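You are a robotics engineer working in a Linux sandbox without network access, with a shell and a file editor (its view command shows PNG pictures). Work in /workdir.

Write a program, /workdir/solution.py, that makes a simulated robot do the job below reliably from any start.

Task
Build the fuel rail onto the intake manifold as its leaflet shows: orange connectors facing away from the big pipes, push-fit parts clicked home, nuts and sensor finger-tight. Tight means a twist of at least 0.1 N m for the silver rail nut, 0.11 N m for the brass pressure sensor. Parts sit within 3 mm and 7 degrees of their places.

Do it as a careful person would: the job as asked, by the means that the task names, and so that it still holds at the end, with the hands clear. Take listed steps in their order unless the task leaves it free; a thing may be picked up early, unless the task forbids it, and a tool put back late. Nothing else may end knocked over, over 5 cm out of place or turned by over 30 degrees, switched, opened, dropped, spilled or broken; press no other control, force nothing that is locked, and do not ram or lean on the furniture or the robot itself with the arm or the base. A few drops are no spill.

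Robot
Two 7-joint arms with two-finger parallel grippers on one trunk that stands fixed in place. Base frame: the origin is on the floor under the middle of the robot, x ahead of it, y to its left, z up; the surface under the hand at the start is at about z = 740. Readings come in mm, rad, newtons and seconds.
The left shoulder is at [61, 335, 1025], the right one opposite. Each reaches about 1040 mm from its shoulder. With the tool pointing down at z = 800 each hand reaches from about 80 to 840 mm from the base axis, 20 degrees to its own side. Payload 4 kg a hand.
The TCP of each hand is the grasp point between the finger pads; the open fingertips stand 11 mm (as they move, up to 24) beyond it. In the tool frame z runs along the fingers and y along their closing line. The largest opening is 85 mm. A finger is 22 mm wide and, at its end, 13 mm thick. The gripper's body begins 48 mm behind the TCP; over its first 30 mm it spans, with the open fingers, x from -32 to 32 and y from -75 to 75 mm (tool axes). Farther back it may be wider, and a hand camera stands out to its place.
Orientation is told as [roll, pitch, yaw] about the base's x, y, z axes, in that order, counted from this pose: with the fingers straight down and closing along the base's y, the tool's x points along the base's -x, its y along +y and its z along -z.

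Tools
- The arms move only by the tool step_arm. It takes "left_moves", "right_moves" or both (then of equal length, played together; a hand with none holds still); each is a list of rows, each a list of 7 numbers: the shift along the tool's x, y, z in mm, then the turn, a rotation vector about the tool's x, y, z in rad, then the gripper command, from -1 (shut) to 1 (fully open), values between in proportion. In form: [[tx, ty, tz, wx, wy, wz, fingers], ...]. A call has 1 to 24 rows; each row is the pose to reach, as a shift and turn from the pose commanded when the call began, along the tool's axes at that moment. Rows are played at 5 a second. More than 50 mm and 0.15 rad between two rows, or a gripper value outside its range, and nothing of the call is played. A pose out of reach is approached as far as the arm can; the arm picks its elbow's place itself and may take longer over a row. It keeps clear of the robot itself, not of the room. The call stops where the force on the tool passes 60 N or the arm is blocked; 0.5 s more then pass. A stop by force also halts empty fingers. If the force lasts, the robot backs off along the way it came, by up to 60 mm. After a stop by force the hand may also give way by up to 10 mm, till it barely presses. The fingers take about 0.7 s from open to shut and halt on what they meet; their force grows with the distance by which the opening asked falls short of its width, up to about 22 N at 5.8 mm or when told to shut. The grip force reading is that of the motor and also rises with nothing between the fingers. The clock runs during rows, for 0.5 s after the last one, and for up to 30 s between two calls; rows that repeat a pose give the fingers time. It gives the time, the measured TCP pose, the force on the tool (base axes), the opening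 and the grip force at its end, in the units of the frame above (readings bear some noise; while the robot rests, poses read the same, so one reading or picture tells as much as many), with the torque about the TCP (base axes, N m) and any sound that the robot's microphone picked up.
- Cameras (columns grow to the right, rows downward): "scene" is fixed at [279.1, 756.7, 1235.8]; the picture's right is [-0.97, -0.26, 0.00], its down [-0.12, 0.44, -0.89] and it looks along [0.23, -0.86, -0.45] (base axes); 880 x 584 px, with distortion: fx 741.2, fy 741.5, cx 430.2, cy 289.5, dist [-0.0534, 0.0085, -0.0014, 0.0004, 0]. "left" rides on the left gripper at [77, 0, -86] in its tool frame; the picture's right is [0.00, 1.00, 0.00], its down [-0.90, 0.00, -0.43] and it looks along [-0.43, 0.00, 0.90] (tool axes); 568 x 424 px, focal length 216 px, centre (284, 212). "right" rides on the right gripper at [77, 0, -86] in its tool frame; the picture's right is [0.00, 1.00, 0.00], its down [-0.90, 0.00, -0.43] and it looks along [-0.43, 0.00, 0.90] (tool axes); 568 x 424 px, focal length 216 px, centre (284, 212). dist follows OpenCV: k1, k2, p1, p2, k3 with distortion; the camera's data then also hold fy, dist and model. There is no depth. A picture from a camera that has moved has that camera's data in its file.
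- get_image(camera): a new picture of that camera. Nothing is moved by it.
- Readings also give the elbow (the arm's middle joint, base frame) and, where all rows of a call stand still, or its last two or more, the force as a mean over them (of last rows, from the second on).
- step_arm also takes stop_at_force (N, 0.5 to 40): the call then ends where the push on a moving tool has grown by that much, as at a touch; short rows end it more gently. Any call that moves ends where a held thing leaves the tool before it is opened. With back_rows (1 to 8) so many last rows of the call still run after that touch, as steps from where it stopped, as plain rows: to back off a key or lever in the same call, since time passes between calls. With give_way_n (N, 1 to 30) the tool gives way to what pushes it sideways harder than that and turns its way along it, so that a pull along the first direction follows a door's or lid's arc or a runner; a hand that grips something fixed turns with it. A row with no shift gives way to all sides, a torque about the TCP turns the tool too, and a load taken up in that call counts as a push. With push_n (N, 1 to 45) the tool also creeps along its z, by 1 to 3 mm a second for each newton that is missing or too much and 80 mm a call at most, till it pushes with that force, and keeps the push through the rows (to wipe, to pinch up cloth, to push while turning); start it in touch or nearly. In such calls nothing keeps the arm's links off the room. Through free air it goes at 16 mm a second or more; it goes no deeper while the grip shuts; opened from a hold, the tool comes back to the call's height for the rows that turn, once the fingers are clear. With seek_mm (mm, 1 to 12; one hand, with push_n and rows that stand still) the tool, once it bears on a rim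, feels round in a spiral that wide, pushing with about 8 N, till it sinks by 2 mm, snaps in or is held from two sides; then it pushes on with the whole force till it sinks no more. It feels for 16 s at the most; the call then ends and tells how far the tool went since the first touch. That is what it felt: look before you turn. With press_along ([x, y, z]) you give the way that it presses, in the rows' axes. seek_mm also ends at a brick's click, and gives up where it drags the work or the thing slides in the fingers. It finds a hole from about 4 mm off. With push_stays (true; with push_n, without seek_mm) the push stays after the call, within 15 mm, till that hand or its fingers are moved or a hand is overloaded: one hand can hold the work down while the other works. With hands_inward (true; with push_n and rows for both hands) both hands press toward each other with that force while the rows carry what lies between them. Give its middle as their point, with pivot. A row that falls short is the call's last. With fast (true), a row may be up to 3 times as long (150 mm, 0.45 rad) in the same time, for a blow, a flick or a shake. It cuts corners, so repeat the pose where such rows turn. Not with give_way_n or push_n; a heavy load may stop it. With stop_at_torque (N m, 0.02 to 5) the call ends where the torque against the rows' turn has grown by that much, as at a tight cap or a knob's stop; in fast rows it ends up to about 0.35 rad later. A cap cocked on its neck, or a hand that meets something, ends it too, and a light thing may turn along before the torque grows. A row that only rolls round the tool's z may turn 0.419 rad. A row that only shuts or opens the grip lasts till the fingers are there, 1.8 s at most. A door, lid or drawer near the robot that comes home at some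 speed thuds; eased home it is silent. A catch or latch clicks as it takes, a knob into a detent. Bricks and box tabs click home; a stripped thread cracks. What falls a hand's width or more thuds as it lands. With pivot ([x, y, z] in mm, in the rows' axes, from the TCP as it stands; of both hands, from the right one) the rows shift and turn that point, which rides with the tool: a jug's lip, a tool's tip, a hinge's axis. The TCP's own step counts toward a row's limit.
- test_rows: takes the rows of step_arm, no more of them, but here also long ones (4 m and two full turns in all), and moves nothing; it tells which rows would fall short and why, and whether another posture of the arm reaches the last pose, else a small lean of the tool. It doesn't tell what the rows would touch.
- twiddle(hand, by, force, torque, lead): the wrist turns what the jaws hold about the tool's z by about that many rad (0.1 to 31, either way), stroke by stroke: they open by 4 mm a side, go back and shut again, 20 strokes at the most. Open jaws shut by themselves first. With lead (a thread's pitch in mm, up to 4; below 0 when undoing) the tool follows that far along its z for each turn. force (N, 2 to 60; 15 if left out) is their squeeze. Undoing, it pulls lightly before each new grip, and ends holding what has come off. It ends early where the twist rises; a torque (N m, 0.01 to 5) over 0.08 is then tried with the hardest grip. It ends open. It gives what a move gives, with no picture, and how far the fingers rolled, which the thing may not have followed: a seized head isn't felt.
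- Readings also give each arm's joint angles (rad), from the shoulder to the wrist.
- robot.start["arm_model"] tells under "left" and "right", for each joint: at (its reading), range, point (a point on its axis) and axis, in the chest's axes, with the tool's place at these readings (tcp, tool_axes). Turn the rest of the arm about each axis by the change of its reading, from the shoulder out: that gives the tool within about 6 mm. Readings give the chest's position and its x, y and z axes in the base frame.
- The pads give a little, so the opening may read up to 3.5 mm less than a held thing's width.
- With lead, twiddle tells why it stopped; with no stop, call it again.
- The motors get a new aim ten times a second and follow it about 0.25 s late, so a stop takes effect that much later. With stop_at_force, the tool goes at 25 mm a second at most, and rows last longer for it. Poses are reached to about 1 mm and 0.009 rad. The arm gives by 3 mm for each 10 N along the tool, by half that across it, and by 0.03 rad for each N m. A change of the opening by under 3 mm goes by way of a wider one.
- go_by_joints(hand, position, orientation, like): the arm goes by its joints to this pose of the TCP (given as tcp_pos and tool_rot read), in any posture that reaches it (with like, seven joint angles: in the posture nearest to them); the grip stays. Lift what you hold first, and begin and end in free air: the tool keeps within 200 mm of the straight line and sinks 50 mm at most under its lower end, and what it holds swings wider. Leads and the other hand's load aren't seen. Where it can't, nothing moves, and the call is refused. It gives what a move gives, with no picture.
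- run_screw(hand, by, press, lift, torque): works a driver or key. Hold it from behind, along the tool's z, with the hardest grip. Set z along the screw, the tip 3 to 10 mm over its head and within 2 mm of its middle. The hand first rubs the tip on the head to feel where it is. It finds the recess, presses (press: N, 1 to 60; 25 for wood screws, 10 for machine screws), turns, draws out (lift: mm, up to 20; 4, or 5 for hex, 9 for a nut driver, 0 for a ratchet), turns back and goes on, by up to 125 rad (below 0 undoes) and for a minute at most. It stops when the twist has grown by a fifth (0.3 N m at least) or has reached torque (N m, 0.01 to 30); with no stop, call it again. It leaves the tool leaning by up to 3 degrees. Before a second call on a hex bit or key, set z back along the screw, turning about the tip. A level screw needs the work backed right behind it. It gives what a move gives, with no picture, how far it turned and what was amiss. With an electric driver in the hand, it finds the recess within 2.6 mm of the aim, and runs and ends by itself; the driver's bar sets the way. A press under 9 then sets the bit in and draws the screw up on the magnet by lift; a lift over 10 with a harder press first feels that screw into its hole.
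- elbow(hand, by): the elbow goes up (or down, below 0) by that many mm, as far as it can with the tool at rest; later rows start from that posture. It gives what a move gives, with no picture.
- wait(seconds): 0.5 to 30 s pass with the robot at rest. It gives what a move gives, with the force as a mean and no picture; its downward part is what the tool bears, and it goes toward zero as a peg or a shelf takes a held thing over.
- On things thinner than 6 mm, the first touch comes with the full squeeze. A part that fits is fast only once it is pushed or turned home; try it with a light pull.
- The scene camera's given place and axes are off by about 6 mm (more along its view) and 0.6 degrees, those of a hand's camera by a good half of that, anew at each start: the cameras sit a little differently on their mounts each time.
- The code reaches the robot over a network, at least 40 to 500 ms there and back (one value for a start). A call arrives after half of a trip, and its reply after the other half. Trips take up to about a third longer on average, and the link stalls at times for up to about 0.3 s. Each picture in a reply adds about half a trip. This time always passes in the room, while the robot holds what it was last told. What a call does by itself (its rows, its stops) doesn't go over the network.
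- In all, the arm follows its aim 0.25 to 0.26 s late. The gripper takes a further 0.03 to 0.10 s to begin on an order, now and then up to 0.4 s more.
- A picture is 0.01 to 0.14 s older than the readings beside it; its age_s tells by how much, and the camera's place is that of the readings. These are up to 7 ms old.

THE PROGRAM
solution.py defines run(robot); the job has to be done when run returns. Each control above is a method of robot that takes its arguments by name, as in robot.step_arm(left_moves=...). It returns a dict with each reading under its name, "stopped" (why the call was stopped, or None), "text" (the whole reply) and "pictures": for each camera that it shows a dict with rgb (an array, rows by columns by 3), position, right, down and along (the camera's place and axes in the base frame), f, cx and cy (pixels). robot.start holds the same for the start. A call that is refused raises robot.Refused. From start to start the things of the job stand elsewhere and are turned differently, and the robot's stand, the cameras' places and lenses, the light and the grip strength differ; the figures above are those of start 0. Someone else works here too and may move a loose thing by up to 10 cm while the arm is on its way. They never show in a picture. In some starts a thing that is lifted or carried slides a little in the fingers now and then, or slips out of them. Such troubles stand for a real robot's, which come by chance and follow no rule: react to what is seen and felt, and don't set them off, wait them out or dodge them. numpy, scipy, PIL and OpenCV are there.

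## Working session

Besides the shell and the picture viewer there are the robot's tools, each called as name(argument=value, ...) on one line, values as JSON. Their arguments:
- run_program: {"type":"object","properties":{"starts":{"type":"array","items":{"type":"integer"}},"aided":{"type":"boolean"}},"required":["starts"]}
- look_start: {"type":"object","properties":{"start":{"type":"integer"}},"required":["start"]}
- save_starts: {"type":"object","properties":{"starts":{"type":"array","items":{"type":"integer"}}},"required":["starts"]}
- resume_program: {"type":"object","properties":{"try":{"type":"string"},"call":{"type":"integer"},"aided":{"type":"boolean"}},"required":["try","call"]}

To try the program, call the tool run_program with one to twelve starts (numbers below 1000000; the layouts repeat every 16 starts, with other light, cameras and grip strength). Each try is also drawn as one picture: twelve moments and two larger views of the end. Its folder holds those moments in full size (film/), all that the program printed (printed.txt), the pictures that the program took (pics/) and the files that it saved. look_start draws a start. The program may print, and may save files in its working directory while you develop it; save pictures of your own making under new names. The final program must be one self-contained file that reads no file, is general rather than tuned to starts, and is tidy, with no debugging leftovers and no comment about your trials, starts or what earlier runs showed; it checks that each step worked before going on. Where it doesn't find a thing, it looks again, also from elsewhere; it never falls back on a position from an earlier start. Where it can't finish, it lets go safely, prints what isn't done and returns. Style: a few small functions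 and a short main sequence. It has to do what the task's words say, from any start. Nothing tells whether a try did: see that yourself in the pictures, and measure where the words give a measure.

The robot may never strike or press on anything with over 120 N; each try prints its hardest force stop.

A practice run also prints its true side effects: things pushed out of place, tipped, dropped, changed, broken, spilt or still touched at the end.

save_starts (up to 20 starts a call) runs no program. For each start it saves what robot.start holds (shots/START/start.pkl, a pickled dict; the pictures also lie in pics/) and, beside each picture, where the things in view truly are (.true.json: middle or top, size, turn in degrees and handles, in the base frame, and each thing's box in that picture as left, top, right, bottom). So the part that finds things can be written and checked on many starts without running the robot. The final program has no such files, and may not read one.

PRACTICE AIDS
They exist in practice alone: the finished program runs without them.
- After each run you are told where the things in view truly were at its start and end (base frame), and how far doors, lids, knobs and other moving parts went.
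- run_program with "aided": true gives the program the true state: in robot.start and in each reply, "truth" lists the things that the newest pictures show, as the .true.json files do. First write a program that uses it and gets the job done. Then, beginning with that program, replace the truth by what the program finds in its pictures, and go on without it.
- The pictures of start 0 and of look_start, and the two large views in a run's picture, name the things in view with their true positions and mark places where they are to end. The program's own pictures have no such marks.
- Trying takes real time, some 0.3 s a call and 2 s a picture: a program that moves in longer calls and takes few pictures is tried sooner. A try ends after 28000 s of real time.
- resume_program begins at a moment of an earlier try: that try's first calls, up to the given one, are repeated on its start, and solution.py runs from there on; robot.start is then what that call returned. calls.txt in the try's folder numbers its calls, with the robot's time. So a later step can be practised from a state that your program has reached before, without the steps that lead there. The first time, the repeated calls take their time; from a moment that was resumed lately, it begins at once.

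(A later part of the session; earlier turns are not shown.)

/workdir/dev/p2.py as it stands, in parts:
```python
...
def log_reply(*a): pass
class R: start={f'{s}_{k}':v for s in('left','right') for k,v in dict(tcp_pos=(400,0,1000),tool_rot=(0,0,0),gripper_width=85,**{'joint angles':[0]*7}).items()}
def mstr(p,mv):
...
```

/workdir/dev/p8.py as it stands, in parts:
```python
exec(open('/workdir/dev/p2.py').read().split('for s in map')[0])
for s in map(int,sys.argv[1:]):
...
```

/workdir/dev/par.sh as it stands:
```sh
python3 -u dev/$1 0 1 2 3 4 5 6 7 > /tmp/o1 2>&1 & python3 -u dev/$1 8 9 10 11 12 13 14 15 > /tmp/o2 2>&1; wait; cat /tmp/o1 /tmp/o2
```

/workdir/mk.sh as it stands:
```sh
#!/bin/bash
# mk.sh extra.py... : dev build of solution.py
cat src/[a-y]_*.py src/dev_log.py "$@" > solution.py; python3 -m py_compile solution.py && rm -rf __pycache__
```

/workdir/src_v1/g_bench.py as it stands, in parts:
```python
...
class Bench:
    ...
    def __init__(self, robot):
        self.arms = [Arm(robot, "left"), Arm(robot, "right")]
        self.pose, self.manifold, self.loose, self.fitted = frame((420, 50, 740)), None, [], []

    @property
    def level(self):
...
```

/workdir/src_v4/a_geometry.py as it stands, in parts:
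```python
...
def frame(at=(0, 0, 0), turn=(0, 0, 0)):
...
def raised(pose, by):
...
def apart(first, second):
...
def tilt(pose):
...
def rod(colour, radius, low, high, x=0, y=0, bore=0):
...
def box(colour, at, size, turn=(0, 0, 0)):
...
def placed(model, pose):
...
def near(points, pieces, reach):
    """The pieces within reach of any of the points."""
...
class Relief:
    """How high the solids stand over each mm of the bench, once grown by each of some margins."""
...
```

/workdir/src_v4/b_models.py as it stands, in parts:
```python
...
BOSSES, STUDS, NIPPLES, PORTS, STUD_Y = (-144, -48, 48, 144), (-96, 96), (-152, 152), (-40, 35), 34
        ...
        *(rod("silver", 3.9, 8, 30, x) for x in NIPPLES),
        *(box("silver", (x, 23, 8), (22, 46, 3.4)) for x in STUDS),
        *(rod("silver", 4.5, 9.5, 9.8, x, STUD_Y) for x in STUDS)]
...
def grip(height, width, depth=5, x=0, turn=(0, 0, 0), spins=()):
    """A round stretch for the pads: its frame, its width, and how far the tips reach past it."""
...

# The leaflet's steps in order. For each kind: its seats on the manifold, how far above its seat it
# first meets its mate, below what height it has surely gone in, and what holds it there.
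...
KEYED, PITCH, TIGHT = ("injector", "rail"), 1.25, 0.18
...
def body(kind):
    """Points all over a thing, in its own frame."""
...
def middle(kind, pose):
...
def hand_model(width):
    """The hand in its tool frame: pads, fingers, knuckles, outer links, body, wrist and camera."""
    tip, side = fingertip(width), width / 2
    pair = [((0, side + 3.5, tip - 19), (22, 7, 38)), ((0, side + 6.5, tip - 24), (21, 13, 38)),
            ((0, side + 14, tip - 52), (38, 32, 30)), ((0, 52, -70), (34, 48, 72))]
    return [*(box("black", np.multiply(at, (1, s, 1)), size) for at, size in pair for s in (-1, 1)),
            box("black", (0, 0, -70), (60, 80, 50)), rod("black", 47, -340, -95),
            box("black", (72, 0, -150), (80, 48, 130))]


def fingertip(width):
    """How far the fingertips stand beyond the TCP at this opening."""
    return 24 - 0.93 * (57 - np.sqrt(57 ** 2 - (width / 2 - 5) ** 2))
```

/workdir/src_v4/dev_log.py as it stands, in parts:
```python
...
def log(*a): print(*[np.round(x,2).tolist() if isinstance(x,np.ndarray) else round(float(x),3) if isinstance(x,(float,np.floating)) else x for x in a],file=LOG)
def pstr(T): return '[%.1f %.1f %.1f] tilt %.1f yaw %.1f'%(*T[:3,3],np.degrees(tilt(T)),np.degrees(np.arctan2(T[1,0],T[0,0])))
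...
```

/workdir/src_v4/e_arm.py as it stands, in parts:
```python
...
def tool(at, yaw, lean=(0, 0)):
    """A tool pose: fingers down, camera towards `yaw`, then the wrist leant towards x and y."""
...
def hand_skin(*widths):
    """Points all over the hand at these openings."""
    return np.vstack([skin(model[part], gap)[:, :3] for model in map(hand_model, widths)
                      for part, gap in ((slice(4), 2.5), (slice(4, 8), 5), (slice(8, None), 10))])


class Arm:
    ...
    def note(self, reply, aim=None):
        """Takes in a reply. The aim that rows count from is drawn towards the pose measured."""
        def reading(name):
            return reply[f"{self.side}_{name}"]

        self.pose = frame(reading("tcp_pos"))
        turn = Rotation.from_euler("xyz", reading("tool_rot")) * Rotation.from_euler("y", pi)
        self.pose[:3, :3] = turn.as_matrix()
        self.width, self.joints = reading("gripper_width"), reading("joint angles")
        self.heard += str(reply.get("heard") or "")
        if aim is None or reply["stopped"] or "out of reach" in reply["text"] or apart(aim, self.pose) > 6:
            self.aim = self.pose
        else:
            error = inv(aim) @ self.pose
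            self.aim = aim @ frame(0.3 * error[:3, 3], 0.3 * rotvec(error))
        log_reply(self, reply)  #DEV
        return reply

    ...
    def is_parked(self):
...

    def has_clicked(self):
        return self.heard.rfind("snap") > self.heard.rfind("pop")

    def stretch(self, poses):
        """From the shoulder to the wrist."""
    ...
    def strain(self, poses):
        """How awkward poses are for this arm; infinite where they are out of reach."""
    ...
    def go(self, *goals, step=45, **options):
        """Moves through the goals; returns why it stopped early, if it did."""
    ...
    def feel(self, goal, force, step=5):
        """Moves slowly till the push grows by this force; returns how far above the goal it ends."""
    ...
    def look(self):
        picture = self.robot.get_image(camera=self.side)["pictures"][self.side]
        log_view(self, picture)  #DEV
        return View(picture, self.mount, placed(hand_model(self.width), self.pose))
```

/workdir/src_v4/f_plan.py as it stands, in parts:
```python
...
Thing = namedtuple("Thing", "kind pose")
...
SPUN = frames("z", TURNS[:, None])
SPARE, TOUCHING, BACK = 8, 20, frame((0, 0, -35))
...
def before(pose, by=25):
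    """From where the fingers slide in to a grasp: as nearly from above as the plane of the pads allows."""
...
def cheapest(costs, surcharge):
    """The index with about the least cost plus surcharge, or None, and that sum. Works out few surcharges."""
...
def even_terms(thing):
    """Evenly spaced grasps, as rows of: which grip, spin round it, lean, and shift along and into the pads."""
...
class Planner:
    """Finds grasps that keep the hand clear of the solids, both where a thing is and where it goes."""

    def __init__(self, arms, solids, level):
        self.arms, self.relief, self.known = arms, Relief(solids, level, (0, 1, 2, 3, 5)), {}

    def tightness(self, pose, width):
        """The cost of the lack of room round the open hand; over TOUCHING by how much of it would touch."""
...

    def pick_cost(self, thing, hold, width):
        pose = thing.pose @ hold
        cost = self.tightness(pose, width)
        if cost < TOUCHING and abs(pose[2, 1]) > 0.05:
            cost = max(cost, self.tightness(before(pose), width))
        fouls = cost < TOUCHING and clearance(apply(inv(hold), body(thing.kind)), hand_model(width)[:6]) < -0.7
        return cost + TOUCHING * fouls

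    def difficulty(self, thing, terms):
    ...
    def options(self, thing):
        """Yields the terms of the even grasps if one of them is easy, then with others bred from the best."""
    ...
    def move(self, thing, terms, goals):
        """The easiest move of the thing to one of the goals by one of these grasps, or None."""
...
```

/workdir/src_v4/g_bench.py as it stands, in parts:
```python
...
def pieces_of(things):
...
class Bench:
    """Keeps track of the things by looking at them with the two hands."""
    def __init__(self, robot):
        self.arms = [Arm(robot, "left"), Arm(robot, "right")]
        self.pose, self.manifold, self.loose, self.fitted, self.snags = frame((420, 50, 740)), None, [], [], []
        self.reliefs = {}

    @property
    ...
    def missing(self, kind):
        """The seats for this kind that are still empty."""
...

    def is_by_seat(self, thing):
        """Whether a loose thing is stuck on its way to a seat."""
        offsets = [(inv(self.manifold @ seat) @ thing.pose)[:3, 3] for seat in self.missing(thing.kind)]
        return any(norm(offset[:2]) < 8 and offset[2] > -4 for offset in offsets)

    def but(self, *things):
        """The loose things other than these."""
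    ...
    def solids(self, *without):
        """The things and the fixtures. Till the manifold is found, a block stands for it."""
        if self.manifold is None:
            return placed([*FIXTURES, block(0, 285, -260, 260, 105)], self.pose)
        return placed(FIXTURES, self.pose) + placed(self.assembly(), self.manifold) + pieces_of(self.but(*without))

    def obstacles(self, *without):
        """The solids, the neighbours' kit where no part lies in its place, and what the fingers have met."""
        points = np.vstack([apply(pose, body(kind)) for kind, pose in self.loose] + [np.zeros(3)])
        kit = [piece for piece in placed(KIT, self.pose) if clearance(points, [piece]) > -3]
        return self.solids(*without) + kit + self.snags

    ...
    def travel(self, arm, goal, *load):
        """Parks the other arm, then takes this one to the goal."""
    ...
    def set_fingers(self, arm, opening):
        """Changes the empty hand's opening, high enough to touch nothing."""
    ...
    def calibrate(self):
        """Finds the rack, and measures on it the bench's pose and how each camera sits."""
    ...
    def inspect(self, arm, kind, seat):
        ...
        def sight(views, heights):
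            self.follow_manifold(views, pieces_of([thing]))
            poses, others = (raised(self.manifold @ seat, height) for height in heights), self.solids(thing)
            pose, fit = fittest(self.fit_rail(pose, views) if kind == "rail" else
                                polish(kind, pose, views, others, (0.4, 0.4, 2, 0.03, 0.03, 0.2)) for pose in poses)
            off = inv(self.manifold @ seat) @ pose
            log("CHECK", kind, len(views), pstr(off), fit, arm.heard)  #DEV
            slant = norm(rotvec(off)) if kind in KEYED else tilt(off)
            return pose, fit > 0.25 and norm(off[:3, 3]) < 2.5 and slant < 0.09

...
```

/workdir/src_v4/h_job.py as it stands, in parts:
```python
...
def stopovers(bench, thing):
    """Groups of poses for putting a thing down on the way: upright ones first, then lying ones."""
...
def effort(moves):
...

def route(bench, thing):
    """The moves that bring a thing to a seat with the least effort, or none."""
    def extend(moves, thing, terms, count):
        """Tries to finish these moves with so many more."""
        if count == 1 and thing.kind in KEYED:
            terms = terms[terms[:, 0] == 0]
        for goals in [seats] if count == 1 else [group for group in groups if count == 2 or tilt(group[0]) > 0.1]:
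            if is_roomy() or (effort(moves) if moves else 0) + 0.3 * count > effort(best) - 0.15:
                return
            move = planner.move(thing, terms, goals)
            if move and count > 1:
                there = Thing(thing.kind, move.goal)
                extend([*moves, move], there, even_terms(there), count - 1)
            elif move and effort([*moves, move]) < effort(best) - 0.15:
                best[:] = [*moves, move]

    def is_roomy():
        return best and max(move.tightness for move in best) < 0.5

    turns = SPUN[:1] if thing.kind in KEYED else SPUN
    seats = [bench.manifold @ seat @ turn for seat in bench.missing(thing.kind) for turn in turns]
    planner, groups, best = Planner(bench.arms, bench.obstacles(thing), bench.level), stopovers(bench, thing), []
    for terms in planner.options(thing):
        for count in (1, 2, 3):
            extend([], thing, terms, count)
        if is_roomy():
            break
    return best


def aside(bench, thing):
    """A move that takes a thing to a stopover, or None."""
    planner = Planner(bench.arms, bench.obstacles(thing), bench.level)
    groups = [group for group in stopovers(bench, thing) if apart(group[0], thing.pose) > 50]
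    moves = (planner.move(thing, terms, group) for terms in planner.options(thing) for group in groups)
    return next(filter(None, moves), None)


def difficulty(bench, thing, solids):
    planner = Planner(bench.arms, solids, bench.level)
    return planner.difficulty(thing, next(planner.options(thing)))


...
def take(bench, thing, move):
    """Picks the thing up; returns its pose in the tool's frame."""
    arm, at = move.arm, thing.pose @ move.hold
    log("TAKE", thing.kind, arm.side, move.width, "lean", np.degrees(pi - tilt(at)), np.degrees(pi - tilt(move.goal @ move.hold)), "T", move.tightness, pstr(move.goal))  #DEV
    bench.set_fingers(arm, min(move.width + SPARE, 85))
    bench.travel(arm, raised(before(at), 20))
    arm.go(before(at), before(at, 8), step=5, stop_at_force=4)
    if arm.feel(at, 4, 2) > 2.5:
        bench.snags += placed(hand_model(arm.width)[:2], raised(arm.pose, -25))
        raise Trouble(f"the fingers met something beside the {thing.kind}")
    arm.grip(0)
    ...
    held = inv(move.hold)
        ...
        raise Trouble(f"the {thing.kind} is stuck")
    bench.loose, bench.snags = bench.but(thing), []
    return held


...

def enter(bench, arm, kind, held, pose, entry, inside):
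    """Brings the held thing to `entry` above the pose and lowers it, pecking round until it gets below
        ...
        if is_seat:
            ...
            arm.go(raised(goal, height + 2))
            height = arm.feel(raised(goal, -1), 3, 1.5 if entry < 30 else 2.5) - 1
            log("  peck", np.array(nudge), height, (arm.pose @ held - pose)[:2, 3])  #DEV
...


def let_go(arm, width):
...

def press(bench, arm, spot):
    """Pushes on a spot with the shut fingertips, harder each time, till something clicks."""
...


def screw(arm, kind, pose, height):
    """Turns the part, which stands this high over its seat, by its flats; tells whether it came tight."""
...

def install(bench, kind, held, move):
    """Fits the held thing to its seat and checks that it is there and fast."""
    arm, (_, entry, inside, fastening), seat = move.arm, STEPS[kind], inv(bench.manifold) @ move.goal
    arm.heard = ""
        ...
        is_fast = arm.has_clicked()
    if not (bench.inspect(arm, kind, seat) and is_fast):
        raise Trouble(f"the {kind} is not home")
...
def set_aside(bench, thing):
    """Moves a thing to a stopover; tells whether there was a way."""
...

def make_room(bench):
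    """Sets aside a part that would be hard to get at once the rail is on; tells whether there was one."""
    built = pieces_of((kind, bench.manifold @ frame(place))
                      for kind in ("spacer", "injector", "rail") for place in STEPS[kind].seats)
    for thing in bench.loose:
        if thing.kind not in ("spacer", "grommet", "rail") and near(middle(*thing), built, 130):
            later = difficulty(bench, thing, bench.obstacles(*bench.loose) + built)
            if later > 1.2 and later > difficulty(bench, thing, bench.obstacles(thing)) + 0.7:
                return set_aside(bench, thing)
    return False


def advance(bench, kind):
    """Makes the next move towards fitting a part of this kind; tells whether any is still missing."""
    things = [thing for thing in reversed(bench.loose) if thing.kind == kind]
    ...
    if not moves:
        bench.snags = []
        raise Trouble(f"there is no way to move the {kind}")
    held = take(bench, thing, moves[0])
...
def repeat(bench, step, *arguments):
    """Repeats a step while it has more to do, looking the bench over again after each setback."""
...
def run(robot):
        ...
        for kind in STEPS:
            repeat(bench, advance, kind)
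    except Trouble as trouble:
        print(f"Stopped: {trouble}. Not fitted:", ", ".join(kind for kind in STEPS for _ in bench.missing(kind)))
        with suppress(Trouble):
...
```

View /workdir/runs/022_start1/film.png

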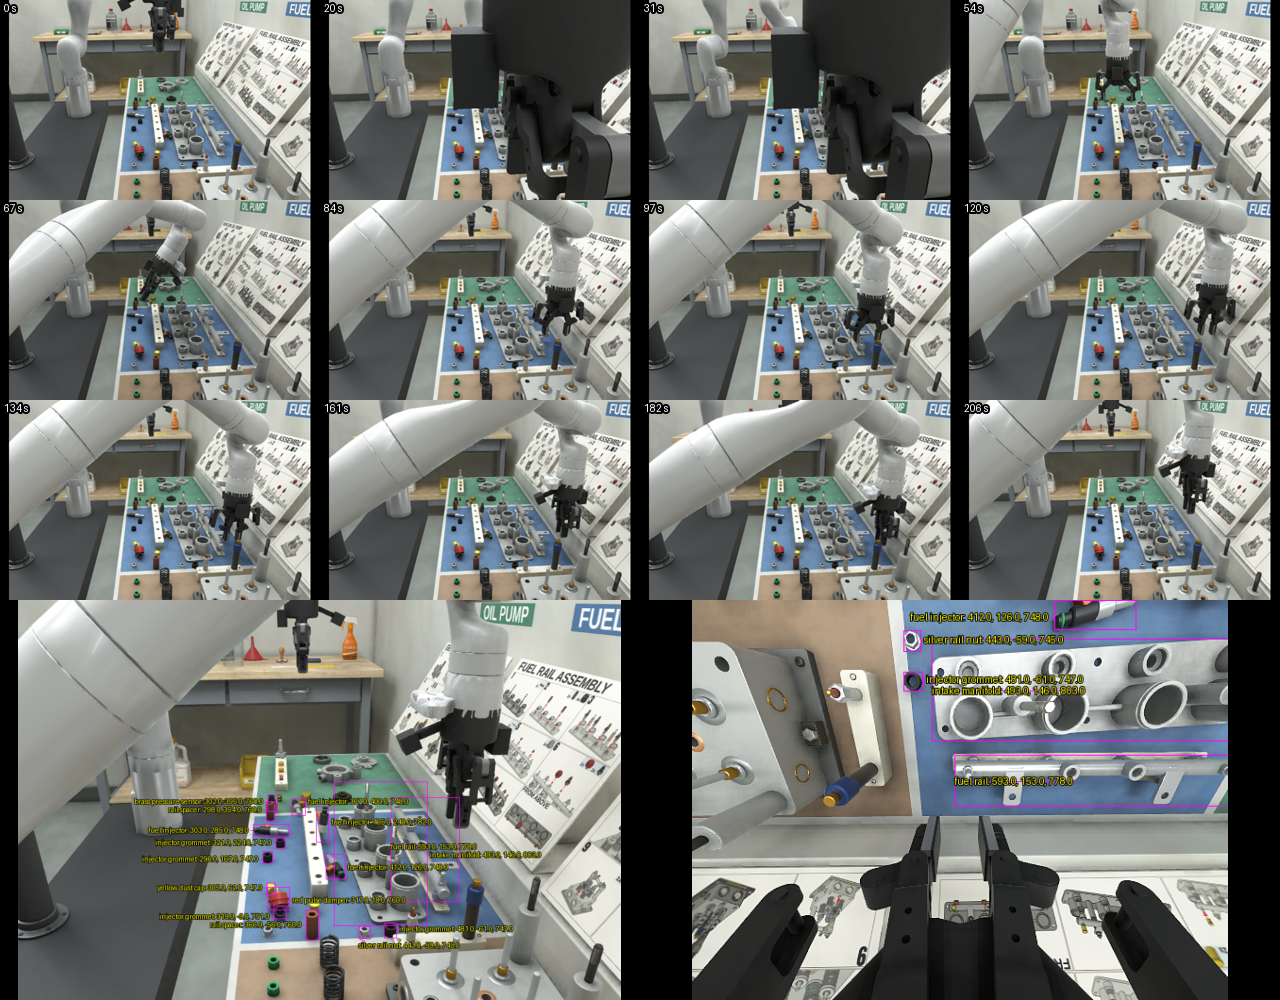

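```bash
cd /workdir; sed -i 's/block(0, 285, -260, 260, 105)/block(0, 285, -260, 260, 125)/' src/g_bench.py
cat > dev/x_probe.py <<'E'

def run(robot):
    bench=Bench(robot); bench.calibrate(); arm=bench.arms[0]
    X=bench.pose[0,3]+285; Z=bench.level+80; Y=bench.pose[1,3]+255
    def probe(name,w,yaw,z,start,lean=(0,0)):
        arm.go(tool((X-start,Y,Z+z),yaw,lean))
        st=arm.go(tool((X-start+40,Y,Z+z),yaw,lean),step=1.8,stop_at_force=3)
        log('PROBE',name,w,'edge at tool z',arm.pose[2,3]-Z,'reach',X-arm.pose[0,3],'less side',X-arm.pose[0,3]-arm.width/2,bool(st))
        arm.go(tool((X-start,Y,Z+z),yaw,lean))
    def down(w,yaw,d):
        arm.go(tool((X-d,Y,Z+12),yaw))
        st=arm.go(tool((X-d,Y,Z-50),yaw),step=2,stop_at_force=3)
        log('PROBE down',w,'reach',X-arm.pose[0,3],'less side',X-arm.pose[0,3]-arm.width/2,'edge at tool z',arm.pose[2,3]-Z,bool(st))
        arm.go(tool((X-d,Y,Z+12),yaw))
    bench.set_fingers(arm,26); bench.travel(arm,tool((X-90,Y,Z+60),pi/2))
    arm.go(tool((X-60,Y,Z+60),pi/2))
    for z in (-1,-4,-7,-10,-14,-20,-26): probe('y',26,pi/2,z,60)
    for z in (-26,-32,-38,-44,-50): probe('y',26,pi/2,z,84)
    arm.go(tool((X-84,Y,Z+12),pi/2))
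    for d in (29,34,39,44,48,52,57,63,69,74): down(26,pi/2,d)
    arm.go(tool((X-90,Y,Z+60),pi/2)); arm.grip(60)
    for z in (-6,-12,-18,-28,-40,-50): probe('y',60,pi/2,z,84)
    arm.go(tool((X-90,Y,Z+100),pi/2))
E
./mk.sh dev/x_probe.py
```

```text
(no output)
```

run_program(starts=[1])

```text
start 1: the program ran to its end; ended at 258 s after 126 calls; force stops 0; side effects: none; picture: runs/023_start1/film.png
truly, at the start (base frame, mm): intake manifold middle [482.0, 152.0, 803.0], turned -90.0 degrees; fuel rail middle [593.0, 153.0, 778.0], turned -90.0 degrees; injector grommet middle [321.0, 224.0, 747.0], turned 59.0 degrees; injector grommet middle [296.0, 167.0, 747.0], turned 128.0 degrees; injector grommet middle [319.0, -9.0, 751.0], turned -169.0 degrees; injector grommet middle [481.0, -61.0, 747.0], turned -80.0 degrees; rail spacer middle [366.0, -56.0, 760.0], turned -111.0 degrees; rail spacer middle [298.0, 354.0, 760.0], turned -10.0 degrees; brass pressure sensor middle [302.0, 395.0, 760.0], turned -173.0 degrees; red pulse damper middle [317.0, 18.0, 760.0], turned -1.0 degrees; fuel injector middle [367.0, 400.0, 748.0], turned -172.0 degrees; fuel injector middle [303.0, 285.0, 748.0], turned -103.0 degrees; fuel injector middle [405.0, 240.0, 782.0], turned -160.0 degrees; fuel injector middle [412.0, 126.0, 748.0], turned 14.0 degrees; silver rail nut middle [443.0, -59.0, 745.0], turned -140.0 degrees; yellow dust cap middle [305.0, 62.0, 747.0], turned -166.0 degrees
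truly, at the end (base frame, mm): intake manifold middle [482.0, 152.0, 803.0], turned -90.0 degrees; injector grommet middle [321.0, 224.0, 747.0], turned 59.0 degrees; injector grommet middle [296.0, 167.0, 747.0], turned 128.0 degrees; injector grommet middle [319.0, -9.0, 751.0], turned -169.0 degrees; injector grommet middle [481.0, -61.0, 747.0], turned -80.0 degrees; rail spacer middle [366.0, -56.0, 760.0], turned -111.0 degrees; rail spacer middle [298.0, 354.0, 760.0], turned -10.0 degrees; brass pressure sensor middle [302.0, 395.0, 760.0], turned -173.0 degrees; red pulse damper middle [317.0, 18.0, 760.0], turned -1.0 degrees; fuel injector middle [367.0, 400.0, 748.0], turned -172.0 degrees; fuel injector middle [303.0, 285.0, 748.0], turned -103.0 degrees; fuel injector middle [405.0, 240.0, 782.0], turned -160.0 degrees; fuel injector middle [412.0, 126.0, 748.0], turned 14.0 degrees; silver rail nut middle [443.0, -59.0, 745.0], turned -140.0 degrees; yellow dust cap middle [305.0, 62.0, 747.0], turned -166.0 degrees; silver rail nut middle [301.0, -48.0, 745.0], turned -104.0 degrees
```

```bash
cd /workdir; grep PROBE runs/023_start1/log.txt
```

```text
PROBE y 26 edge at tool z -0.047 reach 33.876 less side 20.876 True
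PROBE y 26 edge at tool z -4.447 reach 35.676 less side 22.676 True
PROBE y 26 edge at tool z -7.147 reach 33.676 less side 20.676 True
PROBE y 26 edge at tool z -10.147 reach 47.976 less side 34.976 True
PROBE y 26 edge at tool z -13.347 reach 49.276 less side 36.276 True
PROBE y 26 edge at tool z -20.247 reach 49.176 less side 36.176 True
PROBE y 26 edge at tool z -25.847 reach 49.176 less side 36.176 True
PROBE y 26 edge at tool z -26.147 reach 49.276 less side 36.276 True
PROBE y 26 edge at tool z -32.547 reach 49.276 less side 36.276 True
PROBE y 26 edge at tool z -38.147 reach 49.076 less side 36.076 True
PROBE y 26 edge at tool z -45.047 reach 49.176 less side 36.176 True
PROBE y 26 edge at tool z -49.347 reach 49.276 less side 36.276 True
PROBE down 26 reach 29.176 less side 16.176 edge at tool z 0.553 True
PROBE down 26 reach 33.976 less side 20.976 edge at tool z -8.247 True
PROBE down 26 reach 39.076 less side 26.076 edge at tool z -8.147 True
PROBE down 26 reach 43.576 less side 30.576 edge at tool z -8.247 True
PROBE down 26 reach 47.976 less side 34.976 edge at tool z -10.047 True
PROBE down 26 reach 51.676 less side 38.676 edge at tool z -50.047 False
PROBE down 26 reach 57.376 less side 44.376 edge at tool z -49.847 False
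PROBE down 26 reach 64.176 less side 51.126 edge at tool z -50.447 False
PROBE down 26 reach 68.676 less side 55.626 edge at tool z -50.347 False
PROBE down 26 reach 74.076 less side 61.026 edge at tool z -49.847 False
PROBE y 60 edge at tool z -6.347 reach 44.376 less side 14.376 False
PROBE y 60 edge at tool z -11.247 reach 43.476 less side 13.476 True
PROBE y 60 edge at tool z -18.047 reach 44.976 less side 14.976 True
PROBE y 60 edge at tool z -28.147 reach 66.876 less side 36.926 True
PROBE y 60 edge at tool z -40.747 reach 66.976 less side 37.026 True
PROBE y 60 edge at tool z -49.547 reach 66.876 less side 36.926 True
```

```bash
cd /workdir; python3 - <<'E'
s=open('dev/x_probe.py').read()
s=s[:s.index("    for z in (-1,-4")]+'''    for w in (0,17,42,60,85):
        arm.go(tool((X-95,Y,Z+40),pi/2)); arm.grip(w); arm.go(tool((X-w/2-17,Y,Z+30),pi/2))
        for d in (17,24,32): down(w,pi/2,w/2+d)
        arm.go(tool((X-w/2-52,Y,Z+12),pi/2)); probe('y',w,pi/2,-45,w/2+52)
    arm.go(tool((X-95,Y,Z+40),pi/2)); arm.grip(26); arm.go(tool((X-95,Y,Z+40),2.2)); arm.go(tool((X-30,Y,Z+40),pi))
    for d in (13,16,22,28): down(26,pi,d)
    arm.go(tool((X-30,Y,Z+40),pi)); arm.go(tool((X-80,Y,Z+40),.75*pi))
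    for z in (-3,-14,-40): probe('diag',26,.75*pi,z,62)
    arm.go(tool((X-90,Y,Z+100),pi/2))
'''
s=s.replace("arm.go(tool((X-d,Y,Z+12),yaw))","arm.go(tool((X-d,Y,Z+16),yaw))")
open('dev/x_probe.py','w').write(s)
E
./mk.sh dev/x_probe.py
```

```text
(no output)
```

run_program(starts=[1])

```text
start 1: the program ran to its end; ended at 262 s after 143 calls; force stops 0; side effects: none; picture: runs/024_start1/film.png
truly, at the start (base frame, mm): intake manifold middle [482.0, 152.0, 803.0], turned -90.0 degrees; fuel rail middle [593.0, 153.0, 778.0], turned -90.0 degrees; injector grommet middle [321.0, 224.0, 747.0], turned 59.0 degrees; injector grommet middle [296.0, 167.0, 747.0], turned 128.0 degrees; injector grommet middle [319.0, -9.0, 751.0], turned -169.0 degrees; injector grommet middle [481.0, -61.0, 747.0], turned -80.0 degrees; rail spacer middle [366.0, -56.0, 760.0], turned -111.0 degrees; rail spacer middle [298.0, 354.0, 760.0], turned -10.0 degrees; brass pressure sensor middle [302.0, 395.0, 760.0], turned -173.0 degrees; red pulse damper middle [317.0, 18.0, 760.0], turned -1.0 degrees; fuel injector middle [367.0, 400.0, 748.0], turned -172.0 degrees; fuel injector middle [303.0, 285.0, 748.0], turned -103.0 degrees; fuel injector middle [405.0, 240.0, 782.0], turned -160.0 degrees; fuel injector middle [412.0, 126.0, 748.0], turned 14.0 degrees; silver rail nut middle [443.0, -59.0, 745.0], turned -140.0 degrees; yellow dust cap middle [305.0, 62.0, 747.0], turned -166.0 degrees
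truly, at the end (base frame, mm): intake manifold middle [482.0, 152.0, 803.0], turned -90.0 degrees; injector grommet middle [321.0, 224.0, 747.0], turned 59.0 degrees; injector grommet middle [296.0, 167.0, 747.0], turned 128.0 degrees; injector grommet middle [319.0, -9.0, 751.0], turned -169.0 degrees; injector grommet middle [481.0, -61.0, 747.0], turned -80.0 degrees; rail spacer middle [366.0, -56.0, 760.0], turned -111.0 degrees; rail spacer middle [298.0, 354.0, 760.0], turned -10.0 degrees; brass pressure sensor middle [302.0, 395.0, 760.0], turned -173.0 degrees; red pulse damper middle [317.0, 18.0, 760.0], turned -1.0 degrees; fuel injector middle [367.0, 400.0, 748.0], turned -172.0 degrees; fuel injector middle [303.0, 285.0, 748.0], turned -103.0 degrees; fuel injector middle [405.0, 240.0, 782.0], turned -160.0 degrees; fuel injector middle [412.0, 126.0, 748.0], turned 14.0 degrees; silver rail nut middle [443.0, -59.0, 745.0], turned -140.0 degrees; yellow dust cap middle [305.0, 62.0, 747.0], turned -166.0 degrees; silver rail nut middle [301.0, -48.0, 745.0], turned -104.0 degrees
```

```bash
cd /workdir; grep PROBE runs/024_start1/log.txt
```

```text
PROBE down 0 reach 17.109 less side 17.059 edge at tool z 10.581 True
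PROBE down 0 reach 23.509 less side 23.459 edge at tool z -1.119 True
PROBE down 0 reach 32.109 less side 32.059 edge at tool z -5.719 True
PROBE y 0 edge at tool z -44.619 reach 37.809 less side 37.759 True
PROBE down 17 reach 25.309 less side 16.959 edge at tool z 11.681 True
PROBE down 17 reach 33.009 less side 24.659 edge at tool z -2.319 True
PROBE down 17 reach 40.209 less side 31.859 edge at tool z -6.419 True
PROBE y 17 edge at tool z -45.319 reach 43.909 less side 35.559 True
PROBE down 42 reach 38.009 less side 17.059 edge at tool z 5.781 True
PROBE down 42 reach 45.309 less side 24.409 edge at tool z -7.219 True
PROBE down 42 reach 52.809 less side 31.809 edge at tool z -13.819 True
PROBE y 42 edge at tool z -44.719 reach 57.709 less side 36.909 True
PROBE down 60 reach 47.209 less side 17.309 edge at tool z -3.119 True
PROBE down 60 reach 53.609 less side 23.659 edge at tool z -14.019 True
PROBE down 60 reach 62.209 less side 32.259 edge at tool z -21.419 True
PROBE y 60 edge at tool z -45.119 reach 67.009 less side 37.209 True
PROBE down 85 reach 59.809 less side 17.409 edge at tool z -20.119 True
PROBE down 85 reach 65.609 less side 23.209 edge at tool z -29.319 True
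PROBE down 85 reach 75.009 less side 32.609 edge at tool z -36.419 True
PROBE y 85 edge at tool z -44.719 reach 78.309 less side 35.909 True
PROBE down 26 reach 12.909 less side -0.091 edge at tool z -15.019 True
PROBE down 26 reach 15.509 less side 2.509 edge at tool z -15.619 True
PROBE down 26 reach 21.809 less side 8.809 edge at tool z -45.919 True
PROBE down 26 reach 28.409 less side 15.409 edge at tool z -50.119 False
PROBE diag 26 edge at tool z -3.119 reach 23.909 less side 11.109 True
PROBE diag 26 edge at tool z -13.919 reach 35.909 less side 23.009 True
PROBE diag 26 edge at tool z -40.219 reach 36.209 less side 23.309 True
```

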